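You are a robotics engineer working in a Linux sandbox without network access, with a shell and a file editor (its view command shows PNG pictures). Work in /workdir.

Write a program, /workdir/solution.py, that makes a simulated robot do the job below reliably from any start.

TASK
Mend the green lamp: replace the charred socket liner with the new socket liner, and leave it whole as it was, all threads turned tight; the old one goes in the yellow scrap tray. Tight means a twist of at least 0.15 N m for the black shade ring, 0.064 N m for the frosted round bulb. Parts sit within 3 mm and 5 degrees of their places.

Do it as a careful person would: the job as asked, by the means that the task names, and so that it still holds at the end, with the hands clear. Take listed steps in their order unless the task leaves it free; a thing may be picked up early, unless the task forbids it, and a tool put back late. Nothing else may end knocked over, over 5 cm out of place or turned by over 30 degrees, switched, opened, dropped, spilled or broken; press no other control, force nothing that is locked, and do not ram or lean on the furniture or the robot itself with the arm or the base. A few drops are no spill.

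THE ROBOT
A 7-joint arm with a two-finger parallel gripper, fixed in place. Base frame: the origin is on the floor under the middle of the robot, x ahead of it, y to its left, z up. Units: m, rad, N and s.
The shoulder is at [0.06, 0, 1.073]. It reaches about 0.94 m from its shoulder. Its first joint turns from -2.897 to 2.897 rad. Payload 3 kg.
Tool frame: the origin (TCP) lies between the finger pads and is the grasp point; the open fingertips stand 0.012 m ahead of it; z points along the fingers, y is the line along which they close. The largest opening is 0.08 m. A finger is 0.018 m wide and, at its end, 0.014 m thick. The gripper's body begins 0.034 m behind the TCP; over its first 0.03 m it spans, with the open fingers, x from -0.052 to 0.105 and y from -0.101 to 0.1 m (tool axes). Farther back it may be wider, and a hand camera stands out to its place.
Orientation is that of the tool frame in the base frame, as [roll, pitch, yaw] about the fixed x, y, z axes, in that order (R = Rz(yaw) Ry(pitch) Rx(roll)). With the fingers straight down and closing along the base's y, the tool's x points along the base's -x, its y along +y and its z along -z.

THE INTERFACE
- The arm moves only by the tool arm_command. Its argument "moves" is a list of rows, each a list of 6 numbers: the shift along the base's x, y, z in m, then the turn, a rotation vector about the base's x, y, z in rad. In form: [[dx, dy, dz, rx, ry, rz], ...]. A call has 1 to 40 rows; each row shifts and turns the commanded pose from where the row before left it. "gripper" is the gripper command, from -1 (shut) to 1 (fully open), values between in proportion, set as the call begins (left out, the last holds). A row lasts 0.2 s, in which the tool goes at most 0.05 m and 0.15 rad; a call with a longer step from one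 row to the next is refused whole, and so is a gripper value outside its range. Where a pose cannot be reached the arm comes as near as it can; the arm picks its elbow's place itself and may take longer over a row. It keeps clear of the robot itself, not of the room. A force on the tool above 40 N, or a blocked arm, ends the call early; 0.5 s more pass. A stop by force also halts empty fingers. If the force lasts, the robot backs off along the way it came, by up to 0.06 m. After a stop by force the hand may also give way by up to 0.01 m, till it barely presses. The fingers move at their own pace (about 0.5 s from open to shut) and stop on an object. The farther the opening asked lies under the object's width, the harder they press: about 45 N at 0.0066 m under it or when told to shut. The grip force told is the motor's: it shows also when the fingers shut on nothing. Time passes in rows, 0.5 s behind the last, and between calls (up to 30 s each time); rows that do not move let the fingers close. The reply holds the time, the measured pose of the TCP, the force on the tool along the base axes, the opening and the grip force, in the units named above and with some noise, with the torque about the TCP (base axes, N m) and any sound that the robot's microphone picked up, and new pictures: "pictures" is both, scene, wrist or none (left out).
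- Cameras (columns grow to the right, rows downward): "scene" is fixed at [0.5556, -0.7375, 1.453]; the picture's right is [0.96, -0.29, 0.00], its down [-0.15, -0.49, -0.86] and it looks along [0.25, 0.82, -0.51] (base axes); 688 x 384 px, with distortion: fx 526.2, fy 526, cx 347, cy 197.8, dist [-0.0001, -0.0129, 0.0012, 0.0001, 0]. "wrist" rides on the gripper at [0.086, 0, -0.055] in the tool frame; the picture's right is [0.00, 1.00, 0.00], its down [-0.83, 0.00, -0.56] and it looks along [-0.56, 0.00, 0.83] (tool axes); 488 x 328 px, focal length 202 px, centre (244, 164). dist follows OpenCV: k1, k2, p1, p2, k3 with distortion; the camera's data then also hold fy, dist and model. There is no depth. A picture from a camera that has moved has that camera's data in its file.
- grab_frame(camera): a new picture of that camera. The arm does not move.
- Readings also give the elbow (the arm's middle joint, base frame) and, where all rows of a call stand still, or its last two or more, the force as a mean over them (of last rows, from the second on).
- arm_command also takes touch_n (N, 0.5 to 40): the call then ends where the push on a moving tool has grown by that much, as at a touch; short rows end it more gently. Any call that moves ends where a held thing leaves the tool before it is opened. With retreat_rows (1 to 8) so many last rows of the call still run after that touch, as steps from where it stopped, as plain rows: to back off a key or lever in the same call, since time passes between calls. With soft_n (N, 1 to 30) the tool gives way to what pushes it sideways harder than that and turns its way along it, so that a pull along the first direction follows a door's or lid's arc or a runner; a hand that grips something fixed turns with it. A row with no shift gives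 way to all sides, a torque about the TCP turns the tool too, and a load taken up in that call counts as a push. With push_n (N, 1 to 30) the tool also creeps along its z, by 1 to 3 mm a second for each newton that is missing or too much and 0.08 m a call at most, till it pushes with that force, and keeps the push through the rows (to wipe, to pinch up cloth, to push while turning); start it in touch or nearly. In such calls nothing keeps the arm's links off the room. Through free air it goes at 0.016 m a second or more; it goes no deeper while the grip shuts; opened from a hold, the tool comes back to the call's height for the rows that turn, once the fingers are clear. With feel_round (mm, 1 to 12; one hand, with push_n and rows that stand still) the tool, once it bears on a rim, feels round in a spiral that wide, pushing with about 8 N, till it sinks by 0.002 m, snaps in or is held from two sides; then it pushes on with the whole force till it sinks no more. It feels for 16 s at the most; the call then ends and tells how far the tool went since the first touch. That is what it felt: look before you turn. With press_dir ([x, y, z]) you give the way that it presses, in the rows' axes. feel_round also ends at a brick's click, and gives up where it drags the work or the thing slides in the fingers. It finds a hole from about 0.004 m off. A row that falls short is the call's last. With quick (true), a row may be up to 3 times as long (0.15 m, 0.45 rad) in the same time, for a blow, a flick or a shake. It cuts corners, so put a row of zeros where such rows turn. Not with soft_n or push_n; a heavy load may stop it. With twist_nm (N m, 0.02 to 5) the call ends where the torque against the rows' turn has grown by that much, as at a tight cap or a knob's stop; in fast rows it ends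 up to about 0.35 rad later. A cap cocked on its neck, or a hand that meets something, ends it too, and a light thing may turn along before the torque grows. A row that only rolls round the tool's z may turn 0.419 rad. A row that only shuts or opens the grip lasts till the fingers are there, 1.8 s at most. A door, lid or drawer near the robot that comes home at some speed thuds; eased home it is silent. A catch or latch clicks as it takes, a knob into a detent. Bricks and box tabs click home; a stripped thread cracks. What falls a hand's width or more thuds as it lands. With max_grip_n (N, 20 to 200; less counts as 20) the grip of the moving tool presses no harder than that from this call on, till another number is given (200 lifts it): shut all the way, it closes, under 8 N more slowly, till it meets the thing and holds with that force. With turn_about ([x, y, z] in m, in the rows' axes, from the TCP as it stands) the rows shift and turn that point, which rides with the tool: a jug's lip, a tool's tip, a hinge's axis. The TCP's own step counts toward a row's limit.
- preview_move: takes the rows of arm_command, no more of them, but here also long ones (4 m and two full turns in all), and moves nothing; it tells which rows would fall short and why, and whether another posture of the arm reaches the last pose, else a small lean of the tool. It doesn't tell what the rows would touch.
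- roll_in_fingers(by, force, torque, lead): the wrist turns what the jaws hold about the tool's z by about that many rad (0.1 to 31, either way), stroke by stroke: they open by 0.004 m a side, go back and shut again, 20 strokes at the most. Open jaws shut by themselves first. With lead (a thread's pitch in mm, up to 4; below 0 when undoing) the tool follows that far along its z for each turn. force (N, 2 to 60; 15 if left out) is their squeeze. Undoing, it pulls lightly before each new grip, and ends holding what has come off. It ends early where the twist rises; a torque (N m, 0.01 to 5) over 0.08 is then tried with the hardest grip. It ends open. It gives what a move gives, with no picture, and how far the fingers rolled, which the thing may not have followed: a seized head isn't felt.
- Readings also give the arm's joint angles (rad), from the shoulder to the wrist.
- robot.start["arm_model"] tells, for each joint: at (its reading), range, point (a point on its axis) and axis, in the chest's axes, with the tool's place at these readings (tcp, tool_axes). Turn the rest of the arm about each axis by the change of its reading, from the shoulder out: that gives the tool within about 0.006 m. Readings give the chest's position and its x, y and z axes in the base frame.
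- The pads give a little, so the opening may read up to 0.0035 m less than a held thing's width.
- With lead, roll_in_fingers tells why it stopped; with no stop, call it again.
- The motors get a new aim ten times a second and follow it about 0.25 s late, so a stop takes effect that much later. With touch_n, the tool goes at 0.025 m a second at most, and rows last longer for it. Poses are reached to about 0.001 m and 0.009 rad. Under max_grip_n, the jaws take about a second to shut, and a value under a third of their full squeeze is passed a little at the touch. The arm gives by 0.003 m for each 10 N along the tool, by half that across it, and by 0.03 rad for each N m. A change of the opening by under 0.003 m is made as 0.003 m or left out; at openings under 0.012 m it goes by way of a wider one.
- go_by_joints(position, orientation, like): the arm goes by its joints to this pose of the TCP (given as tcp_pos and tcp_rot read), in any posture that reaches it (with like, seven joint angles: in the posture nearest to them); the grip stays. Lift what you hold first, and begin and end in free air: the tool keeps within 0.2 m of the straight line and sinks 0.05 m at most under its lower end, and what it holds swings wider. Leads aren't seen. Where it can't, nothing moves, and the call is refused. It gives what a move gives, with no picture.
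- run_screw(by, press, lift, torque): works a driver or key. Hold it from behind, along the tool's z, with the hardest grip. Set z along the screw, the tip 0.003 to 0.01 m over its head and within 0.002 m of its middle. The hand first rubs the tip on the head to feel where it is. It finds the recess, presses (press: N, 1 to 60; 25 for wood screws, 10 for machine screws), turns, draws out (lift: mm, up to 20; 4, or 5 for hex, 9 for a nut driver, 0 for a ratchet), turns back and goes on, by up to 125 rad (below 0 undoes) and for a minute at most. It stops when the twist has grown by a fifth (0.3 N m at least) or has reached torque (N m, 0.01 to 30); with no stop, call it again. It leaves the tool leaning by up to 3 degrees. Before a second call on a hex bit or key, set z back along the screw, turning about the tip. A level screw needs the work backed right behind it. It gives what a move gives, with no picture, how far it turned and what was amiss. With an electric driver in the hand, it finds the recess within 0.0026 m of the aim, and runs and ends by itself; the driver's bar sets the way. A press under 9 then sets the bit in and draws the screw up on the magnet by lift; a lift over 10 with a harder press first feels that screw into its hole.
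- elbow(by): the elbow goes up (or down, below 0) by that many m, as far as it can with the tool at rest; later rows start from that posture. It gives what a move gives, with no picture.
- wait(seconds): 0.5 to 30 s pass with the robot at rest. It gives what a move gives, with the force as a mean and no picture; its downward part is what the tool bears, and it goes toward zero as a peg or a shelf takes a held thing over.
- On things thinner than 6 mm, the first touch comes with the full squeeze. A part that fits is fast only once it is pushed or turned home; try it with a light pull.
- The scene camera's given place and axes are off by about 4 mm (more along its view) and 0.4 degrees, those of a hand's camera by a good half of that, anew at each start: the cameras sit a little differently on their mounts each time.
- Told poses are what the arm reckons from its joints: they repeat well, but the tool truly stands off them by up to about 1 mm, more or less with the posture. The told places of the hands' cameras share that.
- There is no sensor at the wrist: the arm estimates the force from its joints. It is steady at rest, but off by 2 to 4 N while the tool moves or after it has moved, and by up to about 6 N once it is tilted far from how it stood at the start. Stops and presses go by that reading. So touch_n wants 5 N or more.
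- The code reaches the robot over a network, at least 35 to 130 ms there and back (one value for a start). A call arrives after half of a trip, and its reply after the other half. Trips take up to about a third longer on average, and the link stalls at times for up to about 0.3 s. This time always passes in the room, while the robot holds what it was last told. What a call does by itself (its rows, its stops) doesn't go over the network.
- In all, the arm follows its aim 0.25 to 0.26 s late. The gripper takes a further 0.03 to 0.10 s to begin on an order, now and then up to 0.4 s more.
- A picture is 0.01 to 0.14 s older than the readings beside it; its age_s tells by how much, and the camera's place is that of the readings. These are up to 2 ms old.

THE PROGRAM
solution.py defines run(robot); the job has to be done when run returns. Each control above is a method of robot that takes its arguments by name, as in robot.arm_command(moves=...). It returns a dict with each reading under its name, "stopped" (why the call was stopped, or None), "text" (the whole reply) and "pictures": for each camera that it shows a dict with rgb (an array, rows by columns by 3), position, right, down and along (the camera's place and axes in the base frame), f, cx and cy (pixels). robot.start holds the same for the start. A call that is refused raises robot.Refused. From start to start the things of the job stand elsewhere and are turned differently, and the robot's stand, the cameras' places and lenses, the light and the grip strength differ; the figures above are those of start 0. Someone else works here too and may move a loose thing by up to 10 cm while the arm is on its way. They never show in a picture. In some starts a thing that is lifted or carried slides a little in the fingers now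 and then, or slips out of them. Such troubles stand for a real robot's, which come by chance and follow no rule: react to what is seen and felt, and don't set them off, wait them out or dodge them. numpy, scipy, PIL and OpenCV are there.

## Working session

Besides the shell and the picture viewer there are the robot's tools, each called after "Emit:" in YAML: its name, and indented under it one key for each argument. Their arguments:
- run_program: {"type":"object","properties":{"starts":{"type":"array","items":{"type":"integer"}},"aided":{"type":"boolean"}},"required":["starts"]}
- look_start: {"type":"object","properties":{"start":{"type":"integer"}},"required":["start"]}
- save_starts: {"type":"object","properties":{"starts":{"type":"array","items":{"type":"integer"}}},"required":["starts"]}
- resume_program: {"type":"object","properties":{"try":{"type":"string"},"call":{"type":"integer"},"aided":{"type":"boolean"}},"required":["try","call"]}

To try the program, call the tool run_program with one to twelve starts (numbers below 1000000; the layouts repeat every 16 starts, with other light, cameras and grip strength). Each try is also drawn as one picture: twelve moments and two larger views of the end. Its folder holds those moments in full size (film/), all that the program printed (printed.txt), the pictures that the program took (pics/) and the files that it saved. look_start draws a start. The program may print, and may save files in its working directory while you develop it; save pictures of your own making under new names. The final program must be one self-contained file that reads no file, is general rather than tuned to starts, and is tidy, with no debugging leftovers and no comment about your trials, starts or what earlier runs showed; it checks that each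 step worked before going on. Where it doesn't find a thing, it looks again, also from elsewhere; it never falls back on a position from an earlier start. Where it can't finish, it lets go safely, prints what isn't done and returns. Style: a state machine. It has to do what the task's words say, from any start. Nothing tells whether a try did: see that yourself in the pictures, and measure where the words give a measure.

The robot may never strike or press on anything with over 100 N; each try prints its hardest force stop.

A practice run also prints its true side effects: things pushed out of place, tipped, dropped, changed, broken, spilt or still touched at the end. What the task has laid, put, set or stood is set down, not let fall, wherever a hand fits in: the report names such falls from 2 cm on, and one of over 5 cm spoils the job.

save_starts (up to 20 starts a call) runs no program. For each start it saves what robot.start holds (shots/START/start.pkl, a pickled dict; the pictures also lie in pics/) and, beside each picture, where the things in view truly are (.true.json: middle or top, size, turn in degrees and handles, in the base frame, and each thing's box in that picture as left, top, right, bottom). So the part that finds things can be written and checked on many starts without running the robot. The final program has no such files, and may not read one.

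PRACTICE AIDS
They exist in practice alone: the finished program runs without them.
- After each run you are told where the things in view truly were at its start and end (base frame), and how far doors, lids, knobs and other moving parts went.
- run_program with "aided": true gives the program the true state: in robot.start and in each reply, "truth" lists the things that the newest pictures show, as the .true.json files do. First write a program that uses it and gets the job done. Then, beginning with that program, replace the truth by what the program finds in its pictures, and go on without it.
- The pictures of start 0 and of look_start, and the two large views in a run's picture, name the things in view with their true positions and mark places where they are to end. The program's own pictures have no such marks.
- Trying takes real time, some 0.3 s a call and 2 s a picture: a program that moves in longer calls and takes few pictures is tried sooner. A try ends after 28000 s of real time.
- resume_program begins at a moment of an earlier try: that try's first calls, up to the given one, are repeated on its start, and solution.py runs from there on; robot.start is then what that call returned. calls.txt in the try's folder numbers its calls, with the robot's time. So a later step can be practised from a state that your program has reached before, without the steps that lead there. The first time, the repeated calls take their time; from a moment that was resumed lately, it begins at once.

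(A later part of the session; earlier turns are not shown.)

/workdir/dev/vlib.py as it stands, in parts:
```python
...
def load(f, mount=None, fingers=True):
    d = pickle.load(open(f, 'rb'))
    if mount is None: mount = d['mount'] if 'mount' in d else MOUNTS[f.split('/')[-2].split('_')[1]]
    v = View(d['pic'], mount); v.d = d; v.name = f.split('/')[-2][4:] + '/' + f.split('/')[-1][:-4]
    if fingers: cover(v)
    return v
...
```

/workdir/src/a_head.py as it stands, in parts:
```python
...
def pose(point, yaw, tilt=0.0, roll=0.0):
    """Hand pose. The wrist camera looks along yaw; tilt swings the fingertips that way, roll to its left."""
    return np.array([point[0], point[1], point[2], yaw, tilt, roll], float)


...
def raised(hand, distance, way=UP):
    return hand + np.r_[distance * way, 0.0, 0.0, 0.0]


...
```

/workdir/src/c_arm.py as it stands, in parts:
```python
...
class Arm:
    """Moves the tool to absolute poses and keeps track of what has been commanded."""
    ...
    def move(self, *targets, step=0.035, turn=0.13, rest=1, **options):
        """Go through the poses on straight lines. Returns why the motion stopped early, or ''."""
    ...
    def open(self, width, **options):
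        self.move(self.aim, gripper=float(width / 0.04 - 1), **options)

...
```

```bash
cd /workdir; cat dev/hook.py dev/fault.py dev/resume.py; cat dev/faults.json; cat dev/queue.json; cat dev/ed.py; ls runs/101_start80 | head -50
```

```text
# ---- dev hook
import pickle, traceback, time as _time
_run = run
_KEYS = dict(base='base', dome='dome', bulb='bulb', shade='shell', old='charred', new='new')
_U = np.array([1, -1, 0]) / 2 ** .5; _V = np.array([1, 1, 0]) / 2 ** .5
def run(robot):
    log = open('log.txt', 'w'); T = {}; S = dict(n=0, state='', job=None, t=0.0, pic=None, now=[], worst={})
    def say(*a): print('%5.0f' % S['t'], *a, file=log, flush=True)
    S['say'] = say; globals()['_S'] = S
    def take(r):
        S['now'] = []
        for t in r.get('truth') or []:
            if 'centre' in t and 'size' in t: T[t['name']] = t; S['now'].append(t['name'])
    class Proxy:
        start = robot.start; Refused = robot.Refused
        def __getattr__(s, name):
            f = getattr(robot, name)
            def call(**k):
                if 'before_call' in globals(): before_call(S, robot, name, k)
                r = f(**k); S['t'] = r.get('time', S['t']); S['calls'] = S.get('calls', 0) + 1
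                if name == 'grab_frame': take(r); S['pic'] = r['pictures'].get('wrist')
                elif r.get('stopped') or 'heard' in r['text'] or name != 'arm_command' or (len(k['moves']) == 3 and not any(k['moves'][1])):
                    say('      #%d' % S['calls'], name[:4], r['tcp_pos'], r['tcp_rot'][2], 'w', r['gripper_width'], 'F', r['ft_force'], 'Mz', r['moment'][2], (r['stopped'] or '')[:64], *[l for l in r['text'].split('\n') if l.startswith(('heard', 'fingers'))])
                return r
            return call
    def wrap_method(cls, name, after):
        f = getattr(cls, name)
        def g(s, *a, **k):
            r = f(s, *a, **k); after(s, r, *a, **k); return r
        setattr(cls, name, g)
    def true_foot(key):
        for n, t in T.items():
            if key in n and n in S['now']: return np.array([t['centre'][0], t['centre'][1], t['foot_top_z'][0]]), t['tilt']
        return None, None
    def looked(job, view):
        S['n'] += 1; S['job'] = job; b = job.bench
        bel = {t.name: (t.place.foot, t.place.axis, t.seated, t.lost) for t in b.things if t.place} if b else {}
        pickle.dump(dict(pic=S['pic'], truth=dict(T), now=S['now'], at=job.arm.at, w=job.arm.width, tag=S['state'], mount=job.mount, beliefs=bel, held=b and b.held and b.held.name), open('%02d_%s.pkl' % (S['n'], S['state']), 'wb'))
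        say('  look %02d #%d' % (S['n'], S['calls']), np.round(job.arm.at, 3).tolist(), 'w', job.arm.width, *(['grip', np.round(b.grip.foot * 1000, 1), np.round(b.grip.axis, 3)] if b and b.held else []))
    def reviewed(job, view, main):
        out = []
        for a, k in _KEYS.items():
            th = getattr(job.bench, a); p, tilt = true_foot(k)
            if p is not None and th.place and (th is main or th is job.bench.held or a == 'base'): out.append('%s %s%s' % (a, np.round((th.place.foot - p) * 1000, 1).tolist(), ' tilt %d' % tilt if tilt else ''))
        say('    review', main and main.name, '| err', *out)
    wrap_method(Job, 'look', looked); wrap_method(Job, 'review', reviewed)
    _match = Bench.match
    def match(s, thing, view, guess, *a, **k):
        p, sup = _match(s, thing, view, guess, *a, **k)
        if sup < 0.65 or np.linalg.norm(p.foot - guess.foot) > 0.0025: say('      match', thing.name, '%.2f' % sup, np.round((p.foot - guess.foot) * 1000, 1), 'lean %.3f' % p.lean)
        return p, sup
    Bench.match = match
    _search = Job.search
    def search(s, thing, view):
        old = thing.place and thing.place.foot.round(3); say('  SEARCH', thing.name, old); _search(s, thing, view)
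        say('  found', thing.place.foot.round(3)); print('t=%.0f %s searched %s: %s -> %s lean %.2f' % (S['t'], S['state'], thing.name, old, thing.place.foot.round(3), thing.place.lean))
    Job.search = search
    for st in State:
        def make(st, f):
            def g(job):
                S['state'] = st.name.lower(); say(st.name, '#%d' % S.get('calls', 0))
                try: r = f(job)
                except Setback as e: say('  SETBACK', e); print('t=%.0f' % S['t'], end=' '); raise
                if st is State.SURVEY:
                    L = job.bench.base.place.foot; say('  mount', np.round(job.mount * 1000, 1), 'lamp', L.round(4), *['| %s %s' % (t.name, np.round([(t.place.foot - L) @ _U, (t.place.foot - L) @ _V, t.place.foot[2]], 3)) for t in job.bench.things[5:] if t.place])
                return r
            setattr(Job, st.name.lower(), g)
        make(st, getattr(Job, st.name.lower()))
    try: _run(Proxy())
    except Exception: print(traceback.format_exc()); say(traceback.format_exc())
    print('t=%.0f calls %d pics %d' % (S['t'], S.get('calls', 0), S['n']))

# ---- dev faults: emulated slips and moved things
import json
_F = json.load(open('/workdir/dev/faults.json')); _done = Counter()
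def _truth(robot, key):
    r = robot.grab_frame(camera='wrist'); r2 = robot.grab_frame(camera='scene')
    ts = [t for t in (r.get('truth') or []) + (r2.get('truth') or []) if key in t['name'] and 'size' in t and 'centre' in t]
    return (np.array(ts[0]['centre']), ts[0]['tilt']) if ts else (None, None)
_pick = Bench.pick_up; _skip = []
def _pick_up(bench, part, grip, hand):
    _pick(bench, part, grip, hand)
    job, state = _S['job'], _S['state']; a = job.arm
    todo = _F.get('drops', {}).get(state, [])
    import inspect
    if _done[state] >= len(todo) or any(f.function == 'feel_for' for f in inspect.stack(0)): return
    kind, *arg = todo[_done[state]]; _done[state] += 1
    key = {v: k for k, v in dict(dome='dome', bulb='bulb', shell='shade', charred='charred liner', new='new liner').items()}[part.name]
    rng = np.random.default_rng(int(abs(job.start[0]) * 1e5) + len(state) + _done[state]); h = a.aim.copy(); w = a.width; L = bench.base.place.foot
    P0, _ = _truth(job.robot, key); op = (w + 0.008) / 0.04 - 1
    if kind == 'drop':
        dz = rng.uniform(*arg); off = rng.normal(0, 0.0005, 2)
        a.move(raised(h, dz / 2), raised(h, dz) + np.r_[off, 0, 0, 0, 0], step=0.015, rest=0)
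        a.move(raised(h, dz + 0.02), step=0.015, gripper=op); a.move(raised(a.aim, 0.01), rest=8)
    elif kind == 'perch':
        a.go(raised(h, 0.055), step=0.015); g = job.planner.release(part, bench.seat(part), 0.0); job.travel(raised(g, 0.055))
        top = bench.seat(part, 0.034).foot; g2 = g.copy(); g2[4] += 0.27; g2[:3] = top - frame(g2) @ bench.grip.foot
        a.go(raised(g2, 0.01)); a.lower(g2[2] - 0.011); a.move(a.aim, gripper=op); a.move(raised(a.aim, 0.04), rest=4)
    elif kind == 'topple':
        a.go(raised(h, 0.055), step=0.015); Q = L + arg[0] * _U + arg[1] * _V if arg else h[:3] * FLAT + L[2] * UP
        yaw = a.bearing(Q) + rng.uniform(-1, 1); job.travel(pose(Q + 0.15 * UP, yaw)); a.go(pose(Q + (0.095 if key != 'bulb' else 0.085) * UP, yaw, 0.9 if key != 'bulb' else 0.8))
        a.move(a.aim, gripper=op); a.move(pose(Q + 0.15 * UP, yaw), rest=12)
    P, tilt = _truth(job.robot, key); d = None if P is None else P - P0
    msg = 'FAULT %s %s moved %s tilt %s' % (state, kind, d if d is None else np.round(d * 1000), tilt); print(msg); _S['say'](msg, '#%d' % _S['calls'])
    a.shut(part.force); job.taken_from = h
    raise Setback('emulated slip')
Bench.pick_up = _pick_up
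_hover = Job.hover
def _hover2(job, plan, thing, opening=None):
    state = _S['state']; tag = '%s:%s' % (state, thing and thing.name)
    if tag in _F.get('moved', []) and not _done[tag]:
        _done[tag] += 1; rng = np.random.default_rng(int(abs(job.start[0]) * 1e5) + len(tag))
        d = heading(rng.uniform(0, 6.3)) * rng.uniform(0.02, 0.1); job.bench.settle(thing, Place((job.bench.base if thing.seated else thing).place.foot + d))
        print('MOVED', tag, d.round(3)); _S['say']('MOVED', tag, d.round(3))
    return _hover(job, plan, thing, opening)
Job.hover = _hover2

# ---- dev harness: restore the job from a look of an earlier run, slip at a distance, run some states
import json, glob, os
_q = json.load(open('/workdir/dev/queue.json')); _Q = _q.pop(0); json.dump(_q, open('/workdir/dev/queue.json', 'w'))
print('CASE', _Q)
def _load(f):
    d = pickle.load(open(f, 'rb')); v = View(d['pic'], _D['mount'])
    for side in (1, -1): v.blank(v.clear, carried((FINGER_OUTLINE + [0, d['w'] / 2, 0]) * [1, side, 1], d['at']))
    return v
_f = glob.glob('/workdir/runs/%s/%02d_*.pkl' % (_Q['run'], _Q['look']))[0]; _D = pickle.load(open(_f, 'rb'))
_init = Job.__init__
class _Stop(BaseException): pass
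def _restore(job, robot):
    if 'arm_model' not in robot.start: robot.start['arm_model'] = pickle.load(open('/workdir/shots/0/start.pkl', 'rb'))['arm_model']
    _init(job, robot); job.start[2] = 1.07; job.mount = _D['mount']; _S['job'] = job
    views = [_load(f) for f in sorted(glob.glob('/workdir/runs/%s/*_survey.pkl' % _Q['run']))]
    b = job.bench = Bench(Place(_D['beliefs']['lamp'][0] + 0.087 * UP), views); job.planner = Planner(job.arm, b)
    for t in b.things:
        foot, axis, t.seated, t.lost = _D['beliefs'][t.name]; t.place = Place(foot, axis)
        if t.name == _D['held']: b.held, b.grip = t, t.place.seen_from(_D['at']); t.spin -= _D['at'][3]; job.taken_from = raised(_D['at'], -HOVER)
    slips = list(_Q.get('slips', [])); travelled = [0.0]; real = job.arm.robot
    class Slippy:
        def __getattr__(s, name): return getattr(real, name)
        def arm_command(s, moves, **k):
            if b.held and slips and 'touch_n' not in k:
                m = np.array(moves); d = np.linalg.norm(m[:, :3], axis=1); c = travelled[0] + np.cumsum(d); travelled[0] = c[-1]
                if c[-1] > slips[0]:
                    i = int(np.argmax(c > slips[0])); part = m[i] * (1 - (c[i] - slips[0]) / d[i]); slips.pop(0); travelled[0] = 0
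                    real.arm_command(moves=m[:i].tolist() + [part.tolist()], **k); w = job.arm.width
                    r = real.arm_command(moves=[(m[i] * 0.2).tolist()] + [[0.0] * 6] * 4, gripper=(w + 0.006) / 0.04 - 1)
                    r = dict(real.arm_command(moves=[[0.0] * 6], gripper=-1.0)); r['stopped'] = 'the held thing left the tool (emulated)'
                    real.wait(seconds=2); g = real.grab_frame(camera='scene'); key = dict(shade='shell', dome='dome', bulb='bulb').get(b.held.name, b.held.name.split()[0])
                    L = b.base.place.foot; T = {t['name']: t for t in (g.get('truth') or []) + (real.grab_frame(camera='wrist').get('truth') or []) if 'size' in t and 'centre' in t}
                    for n, t in T.items():
                        if key in n or t['tilt'] and not any(x in n for x in ('plug', 'shade')): print('LANDED', n, np.round([(t['centre'] - L) @ _U, (t['centre'] - L) @ _V, t['centre'][2] - 0.751], 3), 'tilt', t['tilt'], 'hand', np.round([(r['tcp_pos'] - L) @ _U, (r['tcp_pos'] - L) @ _V], 3))
                    return r
            return real.arm_command(moves=moves, **k)
    job.arm.robot = Slippy()
Job.__init__ = _restore
_names = [s.name.lower() for s in State]; _first = _names.index(_Q.get('state', _D['tag'])); _last = _names.index(_Q.get('until', _names[_first]))
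for _n in _names[:_first] + _names[_last + 1:]: setattr(Job, _n, lambda job: None)
if _Q.get('pictures'):
    def _pics(job, thing, view):
        L = job.bench.base.place.foot; u = (L - job.bench.board.middle) @ job.bench.board.axes[0]; side = job.bench.tray_side() @ job.bench.board.axes[0]
        for along, back, turn in ((0.0, 0.14, 0.0), (0.18 * side * (1 if thing is job.bench.old else -1), 0.14, 0.0)):
            job.travel(job.lookout(job.bench.board, along, back, turn)); job.look()
        raise _Stop()
    Job.search = _pics
_run2 = run
def run(robot):
    with suppress(_Stop): _run2(robot)
{"drops": {"dome_off": [["drop", 0.03, 0.05]], "bulb_out": [["drop", 0.03, 0.05]], "shade_off": [["drop", 0.03, 0.05]], "old_liner_out": [["drop", 0.03, 0.05]],
 "new_liner_in": [["drop", 0.03, 0.05]], "shade_on": [["drop", 0.03, 0.05]], "bulb_in": [["drop", 0.03, 0.05]], "dome_on": [["drop", 0.03, 0.05]]}}
[{"run": "089_start69", "look": 21, "slips": [0.03], "until": "check"}]def sub(path, old, new, count=1):
    path = '/workdir/' + path; s = open(path).read(); assert s.count(old) >= 1, (path, old); open(path, 'w').write(s.replace(old, new, count))
def between(path, a, b, new):
    path = '/workdir/' + path; s = open(path).read(); i = s.index(a); j = s.index(b, i); open(path, 'w').write(s[:i] + new + s[j:])
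H, V, S, A, B, P, J = ('src/%s.py' % n for n in ('a_head', 'b_vision', 'b_shapes', 'c_arm', 'd_bench', 'e_plan', 'f_job'))
01_survey.pkl
02_survey.pkl
03_survey.pkl
04_survey.pkl
05_survey.pkl
06_survey.pkl
07_survey.pkl
08_dome_off.pkl
09_dome_off.pkl
10_dome_off.pkl
11_dome_off.pkl
12_dome_off.pkl
13_dome_off.pkl
14_dome_off.pkl
15_dome_off.pkl
16_bulb_out.pkl
17_bulb_out.pkl
18_bulb_out.pkl
19_bulb_out.pkl
20_bulb_out.pkl
21_bulb_out.pkl
22_shade_off.pkl
23_shade_off.pkl
24_shade_off.pkl
25_shade_off.pkl
26_shade_off.pkl
27_shade_off.pkl
28_shade_off.pkl
29_shade_off.pkl
30_shade_off.pkl
31_shade_off.pkl
32_shade_off.pkl
33_shade_off.pkl
34_shade_off.pkl
35_shade_off.pkl
36_shade_off.pkl
calls.txt
film
film.png
log.txt
pics
printed.txt
solution.py
```

```bash
cd /workdir; sed -n '/SHADE_OFF/,$p' runs/101_start80/log.txt | cut -c1-200 | head -90; echo; cat runs/101_start80/printed.txt
```

```text
  211 SHADE_OFF #92
  214   look 22 #94 [0.638, 0.296, 0.89, 0.66, 0.002, -0.004] w 0.0618
  214     review shade | err base [0.9, -0.1, 0.2] shade [0.9, -0.1, 0.2]
  219       #96 arm_ [0.6378, 0.2961, 0.8346] -2.482 w 0.0616 F [-0.7, -1.6, 0.1] Mz -0.02 stopped in row 13: the force on the tool changed by as much as w
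  220       #97 arm_ [0.6381, 0.2959, 0.8345] -2.482 w 0.0616 F [-1.8, -1.6, 1.8] Mz -0.09 stopped in row 3: the force on the tool changed by as much as wa
  239   SETBACK the shell does not come loose
  241       #111 wait [0.637, 0.2974, 0.8364] -2.478 w 0.0478 F [-5.6, 0.3, 2.1] Mz -0.09 
  244 SHADE_OFF #113
  245   look 23 #115 [0.637, 0.296, 0.889, 0.655, 0.002, 0.011] w 0.0598
  245     review shade | err base [0.4, -0.6, 0.2] shade [0.4, -0.6, 0.2]
  250       #117 arm_ [0.637, 0.2957, 0.8342] -2.487 w 0.0596 F [-2.0, -2.2, -0.8] Mz -0.01 stopped in row 14: the force on the tool changed by as much as w
  251       #118 arm_ [0.6374, 0.2955, 0.8341] -2.489 w 0.0596 F [-1.7, -1.1, 1.9] Mz -0.1 stopped in row 3: the force on the tool changed by as much as wa
  270   SETBACK the shell does not come loose
  272       #132 wait [0.6361, 0.2968, 0.835] -2.492 w 0.0478 F [-3.5, 1.1, 0.1] Mz -0.04 
  275 SHADE_OFF #134
  277   look 24 #137 [0.636, 0.296, 0.891, 0.665, -0.004, 0.002] w 0.0598
  277     review shade | err base [0.1, -0.4, 0.2] shade [0.1, -0.4, 0.2]
  282       #139 arm_ [0.6365, 0.297, 0.8328] -2.478 w 0.0596 F [-0.9, -1.9, 1.3] Mz 0.03 stopped in row 14: the force on the tool changed by as much as w
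  283       #140 arm_ [0.6367, 0.297, 0.8328] -2.478 w 0.0596 F [-1.3, -2.2, 2.0] Mz 0.0 stopped in row 2: the force on the tool changed by as much as wa
  303   SETBACK the shell does not come loose
  304       #154 wait [0.6362, 0.297, 0.835] -2.483 w 0.0478 F [-1.9, -1.8, 2.1] Mz 0.05 
  307 SHADE_OFF #156
  309   look 25 #159 [0.635, 0.297, 0.89, 0.657, -0.007, -0.002] w 0.0598
  309     review shade | err base [0.0, -0.4, 0.2] shade [0.0, -0.4, 0.2]
  314       #161 arm_ [0.6364, 0.2976, 0.833] -2.486 w 0.0598 F [-1.3, -1.5, -0.1] Mz 0.03 stopped in row 14: the force on the tool changed by as much as w
  315       #162 arm_ [0.6363, 0.2973, 0.8328] -2.485 w 0.0598 F [-0.7, -2.0, 0.3] Mz 0.0 stopped in row 2: the force on the tool changed by as much as wa
  334   SETBACK the shell does not come loose
  336       #176 wait [0.6355, 0.2963, 0.8348] -2.485 w 0.0478 F [-1.4, -1.8, 3.8] Mz -0.15 
  339 SHADE_OFF #178
  340   look 26 #180 [0.636, 0.297, 0.889, 0.657, -0.004, 0.013] w 0.0598
  340     review shade | err base [0.9, 0.3, 0.2] shade [0.9, -0.7, 0.2]
  346       #183 arm_ [0.6364, 0.2966, 0.8332] -2.487 w 0.0598 F [0.3, -0.9, -0.4] Mz -0.04 stopped in row 14: the force on the tool changed by as much as w
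  347       #184 arm_ [0.6367, 0.2965, 0.8332] -2.487 w 0.0596 F [0.3, -0.9, -0.5] Mz -0.03 stopped in row 2: the force on the tool changed by as much as wa
  354       #189 arm_ [0.6364, 0.2967, 0.8348] -2.489 w 0.0478 F [-0.3, -1.4, -2.6] Mz -0.01  heard: pop
  360 FAULT shade_off drop moved [-1.  0. -2.] tilt 0 #197
  361   SETBACK emulated slip
  363       #199 wait [0.6355, 0.2965, 0.9032] -2.49 w 0.0 F [0.9, -0.9, -1.6] Mz -0.25 
  365   look 27 #202 [0.636, 0.296, 0.959, 0.652, 0.002, 0.004] w 0.012
  365   SEARCH shade [0.635 0.297 0.873]
  365       match shade 0.58 [-0.2 -0.5 -2. ] lean 0.004
  390   look 28 #204 [0.583, 0.257, 1.042, 0.784, 0.005, -0.002] w 0.012
  390       match shade 0.59 [-1.7 -1.5  0.7] lean 0.006
  400   look 29 #206 [0.71, 0.128, 1.042, 0.786, 0.003, 0.0] w 0.012
  400       match shade 0.59 [ 0.3 -2.5  0.3] lean 0.009
  411   look 30 #208 [0.781, 0.2, 1.042, 2.287, 0.002, -0.004] w 0.012
  411       match shade 0.61 [ 2.6 -3.2  0.8] lean 0.008
  418   look 31 #210 [0.654, 0.328, 1.042, 2.285, -0.0, -0.004] w 0.012
  418       match shade 0.64 [ 0.1 -0.9 -0.5] lean 0.005
  432   look 32 #212 [0.526, 0.455, 1.042, 2.285, -0.0, -0.004] w 0.012
  432       match shade 0.00 [0. 0. 0.] lean 0.000
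  440   look 33 #214 [0.456, 0.384, 1.042, 0.786, -0.005, 0.0] w 0.012
  440       match shade 0.64 [-2.3  0.3 -0.2] lean 0.009
  448   look 34 #216 [0.526, 0.455, 1.042, -0.713, 0.006, -0.002] w 0.012
  448       match shade 0.58 [-2.2  1.9  0.7] lean 0.010
  456   look 35 #218 [0.654, 0.327, 1.042, -0.711, 0.004, -0.002] w 0.012
  456       match shade 0.57 [-0.4 -0.1 -0.4] lean 0.007
  468   look 36 #220 [0.781, 0.2, 1.042, -0.711, 0.004, -0.002] w 0.012
  468       match shade 0.00 [0. 0. 0.] lean 0.000
  474       #221 wait [0.7805, 0.2, 1.0417] 2.431 w 0.012 F [-0.5, 0.1, -0.7] Mz 0.0 

FAULT dome_off drop moved [-1. -1.  0.] tilt 0
t=44 Trying to take the dome off: emulated slip
t=46 dome_off searched dome: [0.637 0.296 0.915] -> [0.637 0.297 0.839] lean 0.00
t=55 Trying to take the dome off: a move was stopped: stopped in row 5: the held thing left the tool; the commanded pose is now the measured one
t=59 dome_off searched dome: [0.635 0.295 0.894] -> [0.636 0.295 0.839] lean 0.00
FAULT bulb_out drop moved [ 0. -1. -6.] tilt 0
t=181 Trying to unscrew the bulb: emulated slip
t=185 bulb_out searched bulb: [0.635 0.296 0.915] -> [0.637 0.297 0.833] lean 0.00
t=239 Trying to pull the shell off, with shade and ring: the shell does not come loose
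t=270 Trying to pull the shell off, with shade and ring: the shell does not come loose
t=303 Trying to pull the shell off, with shade and ring: the shell does not come loose
t=334 Trying to pull the shell off, with shade and ring: the shell does not come loose
FAULT shade_off drop moved [-1.  0. -2.] tilt 0
t=361 Trying to pull the shell off, with shade and ring: emulated slip
Trying to pull the shell off, with shade and ring: the shade is nowhere to be seen
Not done: pull the shell off, with shade and ring; put the charred liner in the scrap tray; fit the new liner; put the shell back, with shade and ring; press the shell home and tighten the ring; screw the bulb in tight; put the dome back; check the lamp and the tray
t=476 calls 223 pics 36
```

```bash
cd /workdir; cat dev/e18.py; sed -n '92,112p' runs/101_start80/calls.txt | cut -c1-260; ls runs/018* runs/019* | head; cat runs/018*/printed.txt | cut -c1-200 | head -40
```

```text
def run(robot):
    a = Dbg(robot); a.wait(); a.show('start', 'base', 'shell')
    home = a.aim.copy()
    # twist under a pull of about 7 N
    a.move(raised(home, 0.0027)); a.wait(); a.show('pull', 'base', 'shell')
    h = a.aim.copy()
    a.move(pose(h, h[3] - 0.25), turn=0.05); a.wait(); a.show('twist', 'base', 'shell', 'ring')
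    # rock under the same pull
    h = a.aim.copy()
    for ang in (0.02, 0.04, 0.06):
        a.move(pose(h, h[3], ang), pose(h, h[3], -ang), h, turn=0.03); a.wait(); a.show('rock t', 'base', 'shell')
        a.move(pose(h, h[3], 0, ang), pose(h, h[3], 0, -ang), h, turn=0.03); a.wait(); a.show('rock r', 'base', 'shell')
    a.move(raised(a.aim, 0.005)); a.wait(); a.show('up', 'base', 'shell')
92 211.3 s grab_frame
93 214.1 s arm_command
94 214.1 s grab_frame
95 215.5 s arm_command
96 218.7 s arm_command
97 219.9 s arm_command
98 220.8 s arm_command
99 222.5 s arm_command
100 224.2 s arm_command
101 225.2 s arm_command
102 226.9 s arm_command
103 227.9 s arm_command
104 230.2 s arm_command
105 231.2 s arm_command
106 233.7 s arm_command
107 234.7 s arm_command
108 237.2 s arm_command
109 238.2 s arm_command
110 239.2 s arm_command
111 240.7 s wait
112 242.5 s arm_command
runs/018_start12:
calls.txt
film
film.png
pics
printed.txt
s.pkl
s.png
solution.py

go t=2.4 [0.6719, 0.3318, 1.0293] [3.138, 0.002, -2.592] F [-0.6, 1.9, 1.7] M [-0.35, -0.15, 0.06] w 0.0799 0.2 
pv [0.742 0.403 1.   ] 0.7172 every row is in reach ['stopped', 'text', 'every row is in reach', 'truth', 'pictures']
pv [0.742 0.403 1.02 ] 0.7212 every row is in reach ['stopped', 'text', 'every row is in reach', 'truth', 'pictures']
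pv [0.806 0.304 0.9  ] 0.7185 every row is in reach ['stopped', 'text', 'every row is in reach', 'truth', 'pictures']
pv [0.89  0.242 0.85 ] 0.7763 would fall short: row 1 (row 1: the arm is stretched; short by 0.095 m and 0.0 rad; no clear posture reaches the last pose from here) ['stopped', 'text', 'would fall shor
0.6869 t=4.2 [0.7211, 0.3818, 0.9899] [3.138, 0.002, -2.592] F [-1.1, 1.0, 1.6] M [-0.18, -0.13, 0.27] w 0.0799 0.1 
    err [-0.0002  0.     -0.0001] [0.565, 0.799, -0.07, 1.082, 0.056, 1.26, -0.049] [2.269, -3.84]
0.7122 t=5.5 [0.7427, 0.4032, 0.9706] [3.138, 0.004, -2.593] F [0.4, -0.4, 1.0] M [0.04, 0.04, 0.1] w 0.0799 0.1 
    err [0.0002 0.0002 0.0006] [0.56, 1.011, -0.063, 0.757, 0.058, 1.372, -0.033] [2.269, -3.665]
0.7108 t=6.4 [0.7421, 0.4034, 0.96] [3.138, 0.002, -2.592] F [0.0, 0.1, 2.0] M [0.0, 0.08, 0.16] w 0.0799 0.0 
    err [-0.0004  0.0004  0.    ] [0.56, 1.011, -0.061, 0.785, 0.056, 1.346, -0.033] [2.269, -3.665]
turn t=9.0 [0.7423, 0.4038, 0.9604] [-3.141, -0.003, -0.14] F [-0.5, 0.1, -0.5] M [0.04, -0.03, 0.02] w 0.0799 0.0 
0.7108 t=10.0 [0.7424, 0.4025, 0.959] [-3.14, 0.005, -0.141] F [-0.8, 0.2, 1.2] M [-0.03, -0.12, 0.01] w 0.0799 0.0 
    err [-0.0001 -0.0005 -0.001 ] [0.41, 1.033, 0.278, 0.766, -0.237, 1.368, -2.395] [4.712, -1.222]
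turn t=13.8 [0.7419, 0.4029, 0.9592] [3.138, 0.002, 1.937] F [-0.4, 3.0, 1.0] M [-0.27, -0.23, 0.1] w 0.0799 0.1 
0.7108 t=14.8 [0.7429, 0.4029, 0.9601] [-3.138, -0.002, 1.941] F [0.0, 2.1, -0.1] M [-0.26, -0.15, 0.14] w 0.0799 0.0 
    err [ 0.0004 -0.0001  0.0001] [0.668, 1.044, -0.319, 0.752, 0.281, 1.379, 1.651] [0.524, -5.411]
turn t=16.7 [0.7426, 0.4028, 0.9599] [-3.136, -0.002, -2.587] F [-1.4, 1.1, 2.1] M [-0.15, -0.14, 0.18] w 0.0799 0.0 
0.7172 t=17.9 [0.7425, 0.4025, 1.0001] [3.14, 0.004, -2.588] F [1.0, 0.7, -0.1] M [-0.06, 0.11, 0.07] w 0.0799 0.0 
    err [ 0.     -0.0005  0.0001] [0.56, 1.03, -0.073, 0.646, 0.065, 1.463, -0.037] [2.094, -3.665]
0.7041 t=19.2 [0.7603, 0.3499, 0.9805] [3.14, 0.003, -2.597] F [-0.9, 2.7, 0.0] M [-0.25, -0.12, -0.01] w 0.0799 0.0 
    err [ 0.0001 -0.0001  0.0005] [0.504, 0.923, -0.08, 0.888, 0.068, 1.328, -0.106] [2.269, -3.665]
turn t=21.2 [0.7603, 0.3495, 0.9811] [3.14, 0.0, -0.936] F [0.2, 1.3, 1.7] M [-0.15, 0.01, 0.19] w 0.0799 0.1 
0.7101 t=22.4 [0.7956, 0.2937, 0.9593] [3.138, 0.0, -0.946] F [-0.4, 1.5, 1.2] M [-0.26, -0.03, 0.13] w 0.0799 0.0 
    err [ 0.0001  0.0003 -0.0007] [0.309, 1.021, 0.159, 0.773, -0.138, 1.358, -1.773] [4.014, -1.92]
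0.7177 t=23.7 [0.8058, 0.3036, 0.8689] [3.138, 0.0, -0.946] F [-0.7, 1.1, -0.3] M [-0.08, 0.0, 0.14] w 0.0799 0.0 
    err [-0.0003 -0.0004 -0.0011] [0.335, 1.243, 0.15, 0.599, -0.148, 1.309, -1.775] [4.014, -1.92]
0.7199 t=25.1 [0.805, 0.3034, 0.8093] [3.14, 0.0, -0.946] F [-0.2, 1.8, 0.4] M [-0.23, -0.06, 0.17] w 0.0799 0.1 
    err [-0.0011 -0.0006 -0.0007] [0.36, 1.358, 0.087, 0.536, -0.089, 1.251, -1.791] [3.84, -1.745]
0.7245 t=25.8 [0.8055, 0.3039, 0.8089] [-3.141, 0.0, -0.946] F [0.3, 1.7, 0.6] M [-0.25, -0.07, 0.16] w 0.0799 0.1 
    err [-0.0042 -0.0036 -0.0011] [0.363, 1.382, 0.08, 0.49, -0.084, 1.271, -1.792] [3.84, -1.92]
0.7101 t=27.5 [0.7921, 0.2899, 0.9595] [3.14, 0.0, -0.946] F [-1.0, 0.7, -1.0] M [-0.03, -0.28, 0.04] w 0.0799 0.0 
    err [-0.0034 -0.0035 -0.0005] [0.36, 0.972, 0.037, 0.852, -0.031, 1.319, -1.808] [4.014, -1.92]
turn t=29.3 [0.7916, 0.2903, 0.9595] [-3.14, 0.004, -2.44] F [-0.4, -0.5, 0.6] M [0.0, -0.08, 0.11] w 0.0799 0.1 
0.6540 t=31.7 [0.5939, 0.4947, 0.9997] [3.14, 0.0, -2.44] F [-0.9, 0.4, -0.8] M [0.07, -0.12, 0.21] w 0.0799 0.1 
    err [-0.0001 -0.0002 -0.0003] [0.841, 0.637, -0.129, 1.332, 0.086, 1.176, 0.002] [2.269, -3.84]
0.7148 t=33.6 [0.7141, 0.6146, 0.9503] [-3.14, 0.546, -2.386] F [1.4, 1.3, 0.7] M [-0.09, 0.24, 0.15] w 0.0799 0.1 
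    err [-0.0001 -0.0005  0.0003] [0.789, 1.185, -0.086, 0.686, 0.098, 0.728, -0.03] [2.269, -3.84]
0.7195 t=35.0 [0.7139, 0.6144, 0.8595] [-3.14, 0.546, -2.388] F [0.1, 1.2, 0.1] M [-0.19, -0.05, 0.23] w 0.0799 0.1 
    err [-0.0003 -0.0007 -0.0005] [0.778, 1.41, -0.075, 0.506, 0.089, 0.682, -0.021] [2.094, -3.665]
```

```bash
cd /workdir; cat runs/019*/printed.txt | cut -c1-220 | head -60; ls -d runs/01[5-9]* runs/02[0-3]*; grep -l "rock" runs/0[12]*/printed.txt
```

```text
Traceback (most recent call last):
  File "solution.py", line 204, in run
    arm.go(pose(at(-0.03, -0.12, 1.05), Y)); snap('over', 'new')
                                             ~~~~^^^^^^^^^^^^^^^
  File "solution.py", line 195, in snap
    if k: print('%-12s t=%.0f w=%.4f' % (tag, r['time'], arm.width), k, P(k), 'rel', np.round((P(k) - arm.at[:3]) * 1000).astype(int), 'yaw', tr(k)['yaw'], 'tilt', tr(k)['tilt'])
                                              ~^^^^^^^^
KeyError: 'time'
Traceback (most recent call last):
  File "solution.py", line 204, in run
    arm.go(pose(at(-0.03, -0.12, 1.05), Y)); snap('over', 'new')
                                             ~~~~^^^^^^^^^^^^^^^
  File "solution.py", line 195, in snap
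    if k: print('%-12s t=%.0f w=%.4f' % (tag, r['time'], arm.width), k, P(k), 'rel', np.round((P(k) - arm.at[:3]) * 1000).astype(int), 'yaw', tr(k)['yaw'], 'tilt', tr(k)['tilt'])
                                              ~^^^^^^^^
KeyError: 'time'
runs/015_start0
runs/016_start0
runs/017_start0
runs/018_start12
runs/019_start1
runs/019_start12
runs/020_start1
runs/020_start12
runs/021_start0
runs/021_start12
runs/021_start15
runs/021_start2
runs/021_start3
runs/021_start4
runs/021_start5
runs/021_start8
runs/022_start3
runs/023_start3
runs/024_start3/printed.txt
```

```bash
cd /workdir; for d in runs/022_start3 runs/023_start3 runs/024_start3 runs/025*; do echo == $d; cut -c1-250 $d/printed.txt | head -30; sed -n '/^def run/,$p' $d/solution.py | head -24 | cut -c1-170; done
```

```text
== runs/022_start3
['arm_model', 'chest axes', 'chest position', 'elbow', 'ft_force', 'gripper_force', 'gripper_width', 'joint angles', "joints allow a turn about the tool's z of", 'mean force', 'moment', 'pictures', 'stopped', 'tcp_pos', 'tcp_rot', 'text', 'time', 'tr
start    t=131.0 [0.5298, 0.3316, 0.8332, 0.7866, -0.007, 0.0006] F [-0.2, -0.5, 1.1] w 0.0493   | base [0.53, 0.332, 0.795] y-45.0 t0 | shell [0.53, 0.332, 0.825] y-45.0 t0
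up       t=134.0 [0.5298, 0.3316, 0.8332, 0.7866, -0.007, 0.0006] F [0.1, -0.7, -2.1] w 0.0493   | base [0.53, 0.332, 0.795] y-45.0 t0 | shell [0.53, 0.332, 0.825] y-45.0 t0
up       t=136.2 [0.5298, 0.3316, 0.8333, 0.7866, -0.007, 0.0006] F [0.0, -0.6, -5.3] w 0.0493   | base [0.53, 0.332, 0.795] y-45.0 t0 | shell [0.53, 0.332, 0.825] y-45.0 t0
up       t=138.5 [0.5298, 0.3316, 0.8333, 0.7866, -0.007, 0.0006] F [0.0, -0.7, -8.4] w 0.0493   | base [0.53, 0.332, 0.795] y-45.0 t0 | shell [0.53, 0.332, 0.825] y-45.0 t0
up       t=140.7 [0.5298, 0.3316, 0.8334, 0.7866, -0.007, 0.0006] F [-0.4, -1.2, -11.4] w 0.0493   | base [0.53, 0.332, 0.795] y-45.0 t0 | shell [0.53, 0.332, 0.825] y-45.0 t0
up       t=143.0 [0.5298, 0.3315, 0.8344, 0.7866, -0.007, 0.0006] F [-1.2, -1.2, -11.8] w 0.0493   | base [0.53, 0.332, 0.796] y-45.0 t0 | shell [0.53, 0.332, 0.826] y-45.0 t0
up       t=145.4 [0.53, 0.3312, 0.8354, 0.7866, -0.007, 0.0006] F [0.2, -0.9, -15.5] w 0.0493   | base [0.53, 0.332, 0.797] y-45.0 t0 | shell [0.53, 0.332, 0.827] y-45.0 t0
up       t=147.6 [0.5299, 0.3312, 0.8367, 0.7866, -0.007, 0.0006] F [-0.3, -1.8, -14.2] w 0.0493   | base [0.53, 0.332, 0.798] y-45.0 t0 | shell [0.53, 0.332, 0.828] y-45.0 t0
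up       t=149.9 [0.5299, 0.3314, 0.8375, 0.7866, -0.007, 0.0006] F [-0.5, -1.4, -13.4] w 0.0493   | base [0.53, 0.332, 0.799] y-45.0 t0 | shell [0.53, 0.332, 0.829] y-45.0 t0
up       t=152.2 [0.5298, 0.3311, 0.8461, 0.7866, -0.007, 0.0006] F [-1.0, -1.0, -15.0] w 0.0493   | base [0.53, 0.332, 0.808] y-45.0 t0 | shell [0.53, 0.332, 0.837] y-45.0 t0
twist    t=155.1 [0.5299, 0.3309, 0.8461, 0.7876, 0.004, 0.0006] F [-1.4, -0.1, -16.8] w 0.0493   | base [0.53, 0.332, 0.808] y-45.0 t1 | shell [0.53, 0.332, 0.837] y-45.0 t1
twist    t=157.7 [0.5298, 0.3311, 0.8462, 0.7856, 0.003, -0.0016] F [-2.0, 0.6, -15.7] w 0.0493   | base [0.53, 0.332, 0.808] y-45.0 t1 | shell [0.53, 0.332, 0.838] y-45.0 t1
down     t=160.8 [0.5299, 0.3309, 0.8342, 0.7856, 0.003, -0.0016] F [-1.1, -0.5, -15.2] w 0.0493   | base [0.531, 0.332, 0.796] y-45.0 t1 | shell [0.53, 0.332, 0.826] y-45.0 t1
def run(robot):
    print(sorted(robot.start.keys()))
    a = Dbg(robot); a.wait(); a.show('start', 'base', 'shell')
    for k in range(8):
        a.move(raised(a.aim, 0.001)); a.wait(); a.show('up', 'base', 'shell')
    a.move(raised(a.aim, 0.004)); a.wait(); a.show('up', 'base', 'shell', save=True)
    y = a.aim[3]
    for k in range(2):
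        a.move(pose(a.aim, y + 0.15), pose(a.aim, y - 0.15), pose(a.aim, y), turn=0.15); a.wait(); a.show('twist', 'base', 'shell')
    a.move(raised(a.aim, -0.012), step=0.003); a.wait(); a.show('down', 'base', 'shell')
== runs/023_start3
start    t=131.0 [0.5298, 0.3316, 0.8332, 0.7866, -0.007, 0.0006] F [-0.2, -0.5, 1.1] w 0.0493   | base [0.53, 0.332, 0.795] y-45.0 t0 | shell [0.53, 0.332, 0.825] y-45.0 t0
grip 29.6
shellgrip t=140.2 [0.5296, 0.3315, 0.8472, 0.7866, -0.007, 0.0006] F [-0.3, -0.3, 1.3] w 0.0348   | base [0.53, 0.332, 0.795] y-45.0 t0 | shell [0.53, 0.332, 0.825] y-45.0 t0
grip 28.7
up       t=142.4 [0.5296, 0.3315, 0.8472, 0.7866, -0.007, 0.0006] F [-0.3, -0.4, 1.3] w 0.0348   | base [0.53, 0.332, 0.795] y-45.0 t0 | shell [0.53, 0.332, 0.825] y-45.0 t0
up       t=144.7 [0.5297, 0.3315, 0.8473, 0.7866, -0.007, 0.0006] F [-0.2, -0.3, -1.8] w 0.0348   | base [0.53, 0.332, 0.795] y-45.0 t0 | shell [0.53, 0.332, 0.825] y-45.0 t0
up       t=147.0 [0.5297, 0.3315, 0.8473, 0.7866, -0.007, 0.0006] F [-0.4, -0.2, -4.8] w 0.0348   | base [0.53, 0.332, 0.795] y-45.0 t0 | shell [0.53, 0.332, 0.825] y-45.0 t0
up       t=149.2 [0.5297, 0.3315, 0.8473, 0.7866, -0.007, 0.0006] F [-0.5, -0.2, -8.0] w 0.0348   | base [0.53, 0.332, 0.795] y-45.0 t0 | shell [0.53, 0.332, 0.825] y-45.0 t0
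up       t=151.6 [0.5297, 0.3315, 0.8474, 0.7866, -0.007, 0.0006] F [-0.5, -0.2, -11.1] w 0.0348   | base [0.53, 0.332, 0.795] y-45.0 t0 | shell [0.53, 0.332, 0.825] y-45.0 t0
up       t=153.8 [0.5296, 0.3315, 0.8475, 0.7866, -0.008, 0.0006] F [-0.7, -0.3, -14.2] w 0.0348   | base [0.53, 0.332, 0.795] y-45.0 t0 | shell [0.53, 0.332, 0.825] y-45.0 t0
up       t=156.1 [0.5296, 0.3313, 0.8484, 0.7866, -0.008, 0.0006] F [-0.5, -0.2, -15.4] w 0.0348   | base [0.53, 0.332, 0.796] y-45.0 t0 | shell [0.53, 0.332, 0.826] y-45.0 t0
def run(robot):
    a = Dbg(robot); a.wait(); a.show('start', 'base', 'shell'); print('grip', a.reply['gripper_force'])
    home = a.aim.copy()
    # grip the shell itself above the ring
    a.open(0.06); a.go(at_height(home, 0.8465)); a.shut(200); a.wait(); a.show('shellgrip', 'base', 'shell', save=True); print('grip', a.reply['gripper_force'])
    for k in range(7):
        a.move(raised(a.aim, 0.001)); a.wait(); a.show('up', 'base', 'shell')
== runs/024_start3
start    t=131.0 [0.5298, 0.3316, 0.8332, 0.7866, -0.007, 0.0006] F [-0.2, -0.5, 1.1] w 0.0493   | base [0.53, 0.332, 0.795] y-45.0 t0 | shell [0.53, 0.332, 0.825] y-45.0 t0
pull     t=133.2 [0.5298, 0.3316, 0.8333, 0.7866, -0.007, 0.0006] F [1.8, 0.8, -5.6] w 0.0493   | base [0.53, 0.332, 0.795] y-45.0 t0 | shell [0.53, 0.332, 0.825] y-45.0 t0
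twist    t=136.5 [0.5294, 0.3313, 0.8333, 0.5416, -0.002, -0.0016] F [-2.8, -1.0, -8.8] w 0.0493   | base [0.53, 0.332, 0.795] y-46.0 t0 | shell [0.53, 0.332, 0.825] y-52.0 t0 | ring [0.53, 0.332, 0.827] y-59.0 t0
rock t   t=139.3 [0.5294, 0.3313, 0.8334, 0.5406, 0.003, -0.0004] F [-0.8, -0.2, -9.3] w 0.0493   | base [0.53, 0.332, 0.795] y-46.0 t0 | shell [0.53, 0.332, 0.825] y-52.0 t0
rock r   t=142.2 [0.5295, 0.3317, 0.8357, 0.5406, 0.003, -0.0004] F [0.1, -0.9, -0.1] w 0.0493  heard: pop | base [0.53, 0.332, 0.795] y-46.0 t0 | shell [0.53, 0.332, 0.827] y-52.0 t0
rock t   t=145.6 [0.5296, 0.3318, 0.8358, 0.5416, -0.0, -0.0004] F [-1.5, -1.1, -1.7] w 0.0493   | base [0.53, 0.332, 0.795] y-46.0 t0 | shell [0.53, 0.332, 0.827] y-52.0 t1
rock r   t=149.1 [0.5296, 0.3318, 0.8355, 0.5416, -0.0, -0.0036] F [-0.6, -1.0, 0.1] w 0.0493   | base [0.53, 0.332, 0.795] y-46.0 t0 | shell [0.53, 0.332, 0.827] y-52.0 t1
rock t   t=153.0 [0.5297, 0.3317, 0.836, 0.5416, 0.004, 0.0036] F [-0.4, -0.9, -0.1] w 0.0493   | base [0.53, 0.332, 0.795] y-46.0 t0 | shell [0.53, 0.332, 0.827] y-52.0 t0
rock r   t=156.7 [0.5296, 0.3313, 0.8358, 0.5416, 0.004, -0.0016] F [-0.6, -0.8, -1.5] w 0.0493   | base [0.53, 0.332, 0.795] y-46.0 t0 | shell [0.53, 0.332, 0.827] y-52.0 t0
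up       t=158.9 [0.5297, 0.3312, 0.8409, 0.5416, 0.004, -0.0016] F [-0.7, -0.7, -0.9] w 0.0493   | base [0.53, 0.332, 0.795] y-46.0 t0 | shell [0.53, 0.332, 0.832] y-52.0 t0
def run(robot):
    a = Dbg(robot); a.wait(); a.show('start', 'base', 'shell')
    home = a.aim.copy()
    # twist under a pull of about 7 N
    a.move(raised(home, 0.0027)); a.wait(); a.show('pull', 'base', 'shell')
    h = a.aim.copy()
    a.move(pose(h, h[3] - 0.25), turn=0.05); a.wait(); a.show('twist', 'base', 'shell', 'ring')
    # rock under the same pull
    h = a.aim.copy()
    for ang in (0.02, 0.04, 0.06):
        a.move(pose(h, h[3], ang), pose(h, h[3], -ang), h, turn=0.03); a.wait(); a.show('rock t', 'base', 'shell')
        a.move(pose(h, h[3], 0, ang), pose(h, h[3], 0, -ang), h, turn=0.03); a.wait(); a.show('rock r', 'base', 'shell')
    a.move(raised(a.aim, 0.005)); a.wait(); a.show('up', 'base', 'shell')
== runs/025_start3
start    t=131.0 [0.5298, 0.3316, 0.8332, 0.7866, -0.007, 0.0006] F [-0.2, -0.5, 1.1] w 0.0493   | base [0.53, 0.332, 0.795] y-45.0 t0 | shell [0.53, 0.332, 0.825] y-45.0 t0
pull 0.001 t=134.0 [0.5298, 0.3316, 0.8332, 0.7866, -0.007, 0.0006] F [0.1, -0.7, -2.1] w 0.0493  
r 0.01   t=135.0 [0.5298, 0.3316, 0.8333, 0.7866, -0.0, 0.0026] F [0.9, -0.5, -3.0] w 0.0493   | base [0.53, 0.332, 0.795] y-45.0 t0
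      M [-0.11, 0.04, -0.02]
r -0.01  t=136.0 [0.5298, 0.3316, 0.8333, 0.7866, 0.003, -0.0016] F [-0.1, -0.9, -2.4] w 0.0493   | base [0.53, 0.332, 0.795] y-45.0 t0
      M [0.07, 0.18, -0.07]
r 0.02   t=137.2 [0.5303, 0.3316, 0.8359, 0.7886, 0.006, 0.0176] F [-1.5, -1.7, -1.5] w 0.0493  heard: pop | base [0.53, 0.332, 0.795] y-45.0 t0
      M [0.15, -0.07, 0.12]
def run(robot):
    a = Dbg(robot); a.wait(); a.show('start', 'base', 'shell')
    home = a.aim.copy()
    for dz in (0.001, 0.002, 0.003):
        a.move(raised(home, dz)); a.wait(); a.show('pull %.3f' % dz)
        h = a.aim.copy()
        for ang in (0.01, 0.02, 0.03):
            for sg in (1, -1):
                a.move(pose(h, h[3], 0, sg * ang), turn=0.03); m = a.reply['moment']; pop = 'pop' in a.heard
                a.show('r %.2f' % (sg * ang), 'base'); print('      M', m)
                if pop: return
        a.move(h)
```

```bash
cd /workdir; cat > dev/e40.py <<'EOF'

import pickle, json
def run(robot):
    if 'arm_model' not in robot.start: robot.start['arm_model'] = pickle.load(open('/workdir/shots/0/start.pkl', 'rb'))['arm_model']
    a = Arm(robot)
    def show(tag, truth=False):
        out = ''
        if truth:
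            g = robot.grab_frame(camera='scene')
            out = ' '.join('| %s %s t%s' % (t['name'][:10], t['centre'], t['tilt']) for t in g['truth'] if 'centre' in t and 'size' in t and any(k in t['name'] for k in ('base', 'shell')))
        print('%-9s' % tag, np.round(a.at, 4).tolist(), 'F', a.reply['ft_force'], 'M', a.reply['moment'], 'w', a.width, a.heard, out); a.heard = ''
    a.move(a.aim, rest=3); show('start', True)
    home = a.aim.copy()
    pulled = raised(home, 0.0013)
    a.move(pulled, rest=3); show('pull')
    for ang in (0.02, 0.04, 0.06):
        for sg in (1, -1):
            a.move(pulled + pose(np.zeros(3), 0, 0, sg * ang), turn=0.03, rest=3); show('r %.2f' % (sg * ang), True)
    a.move(pulled, turn=0.03, rest=3); show('mid', True)
    for dz in (0.002, 0.003, 0.004, 0.005):
        a.move(raised(home, dz), rest=3); show('up %.3f' % dz, True)
EOF
cat src/a_head.py src/c_arm.py dev/e40.py > solution.py; sed -n '96,100p' runs/101_start80/calls.txt; sed -n '/SHADE_OFF/,$p' runs/100_start80/printed.txt | head; grep -n "pop" runs/089*/log.txt | cut -c1-190 | head -20
```

```text
96 218.7 s arm_command
97 219.9 s arm_command
98 220.8 s arm_command
99 222.5 s arm_command
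100 224.2 s arm_command
runs/089_start59/log.txt:41:  185       #59 arm_ [0.7059, 0.4378, 0.8322] 2.492 w 0.0488 F [-0.2, -0.1, -0.3] Mz -0.05  heard: pop
runs/089_start64/log.txt:43:  181       #58 arm_ [0.6367, 0.2962, 0.8351] 2.356 w 0.0488 F [0.3, -0.1, -0.7] Mz 0.0  heard: pop
runs/089_start65/log.txt:40:  184       #58 arm_ [0.6005, 0.3326, 0.8337] 2.349 w 0.0491 F [0.4, 0.1, -2.1] Mz 0.05  heard: pop
runs/089_start66/log.txt:40:  180       #56 arm_ [0.6372, 0.368, 0.8355] -2.358 w 0.049 F [-0.2, 0.6, 1.2] Mz -0.12  heard: pop
runs/089_start67/log.txt:39:  164       #57 arm_ [0.5318, 0.3316, 0.8354] 2.482 w 0.0488 F [-0.5, 1.8, -1.5] Mz 0.04  heard: pop
runs/089_start68/log.txt:43:  189       #60 arm_ [0.6367, 0.5087, 0.8346] 2.62 w 0.0479 F [0.7, -0.5, 0.0] Mz 0.01  heard: pop
runs/089_start69/log.txt:40:  181       #58 arm_ [0.6716, 0.4737, 0.8356] -2.616 w 0.0479 F [-1.6, 0.4, -0.1] Mz 0.09  heard: pop
runs/089_start70/log.txt:40:  174       #56 arm_ [0.6005, 0.3324, 0.8343] -1.702 w 0.0488 F [0.5, 0.0, 3.4] Mz -0.14  heard: pop
runs/089_start71/log.txt:42:  179       #57 arm_ [0.4958, 0.3668, 0.8334] -2.222 w 0.0488 F [-1.3, -1.1, -1.5] Mz -0.07  heard: pop
runs/089_start72/log.txt:45:  177       #56 arm_ [0.5998, 0.3322, 0.835] -2.353 w 0.0492 F [-0.8, 0.0, -1.7] Mz -0.15  heard: pop
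runs/089_start75/log.txt:40:  178       #57 arm_ [0.7074, 0.4379, 0.8342] -2.092 w 0.0476 F [-0.2, -0.1, 0.2] Mz -0.03  heard: pop
runs/089_start76/log.txt:41:  176       #56 arm_ [0.7422, 0.4024, 0.835] -2.222 w 0.0486 F [0.8, -0.6, -0.4] Mz 0.12  heard: pop
```

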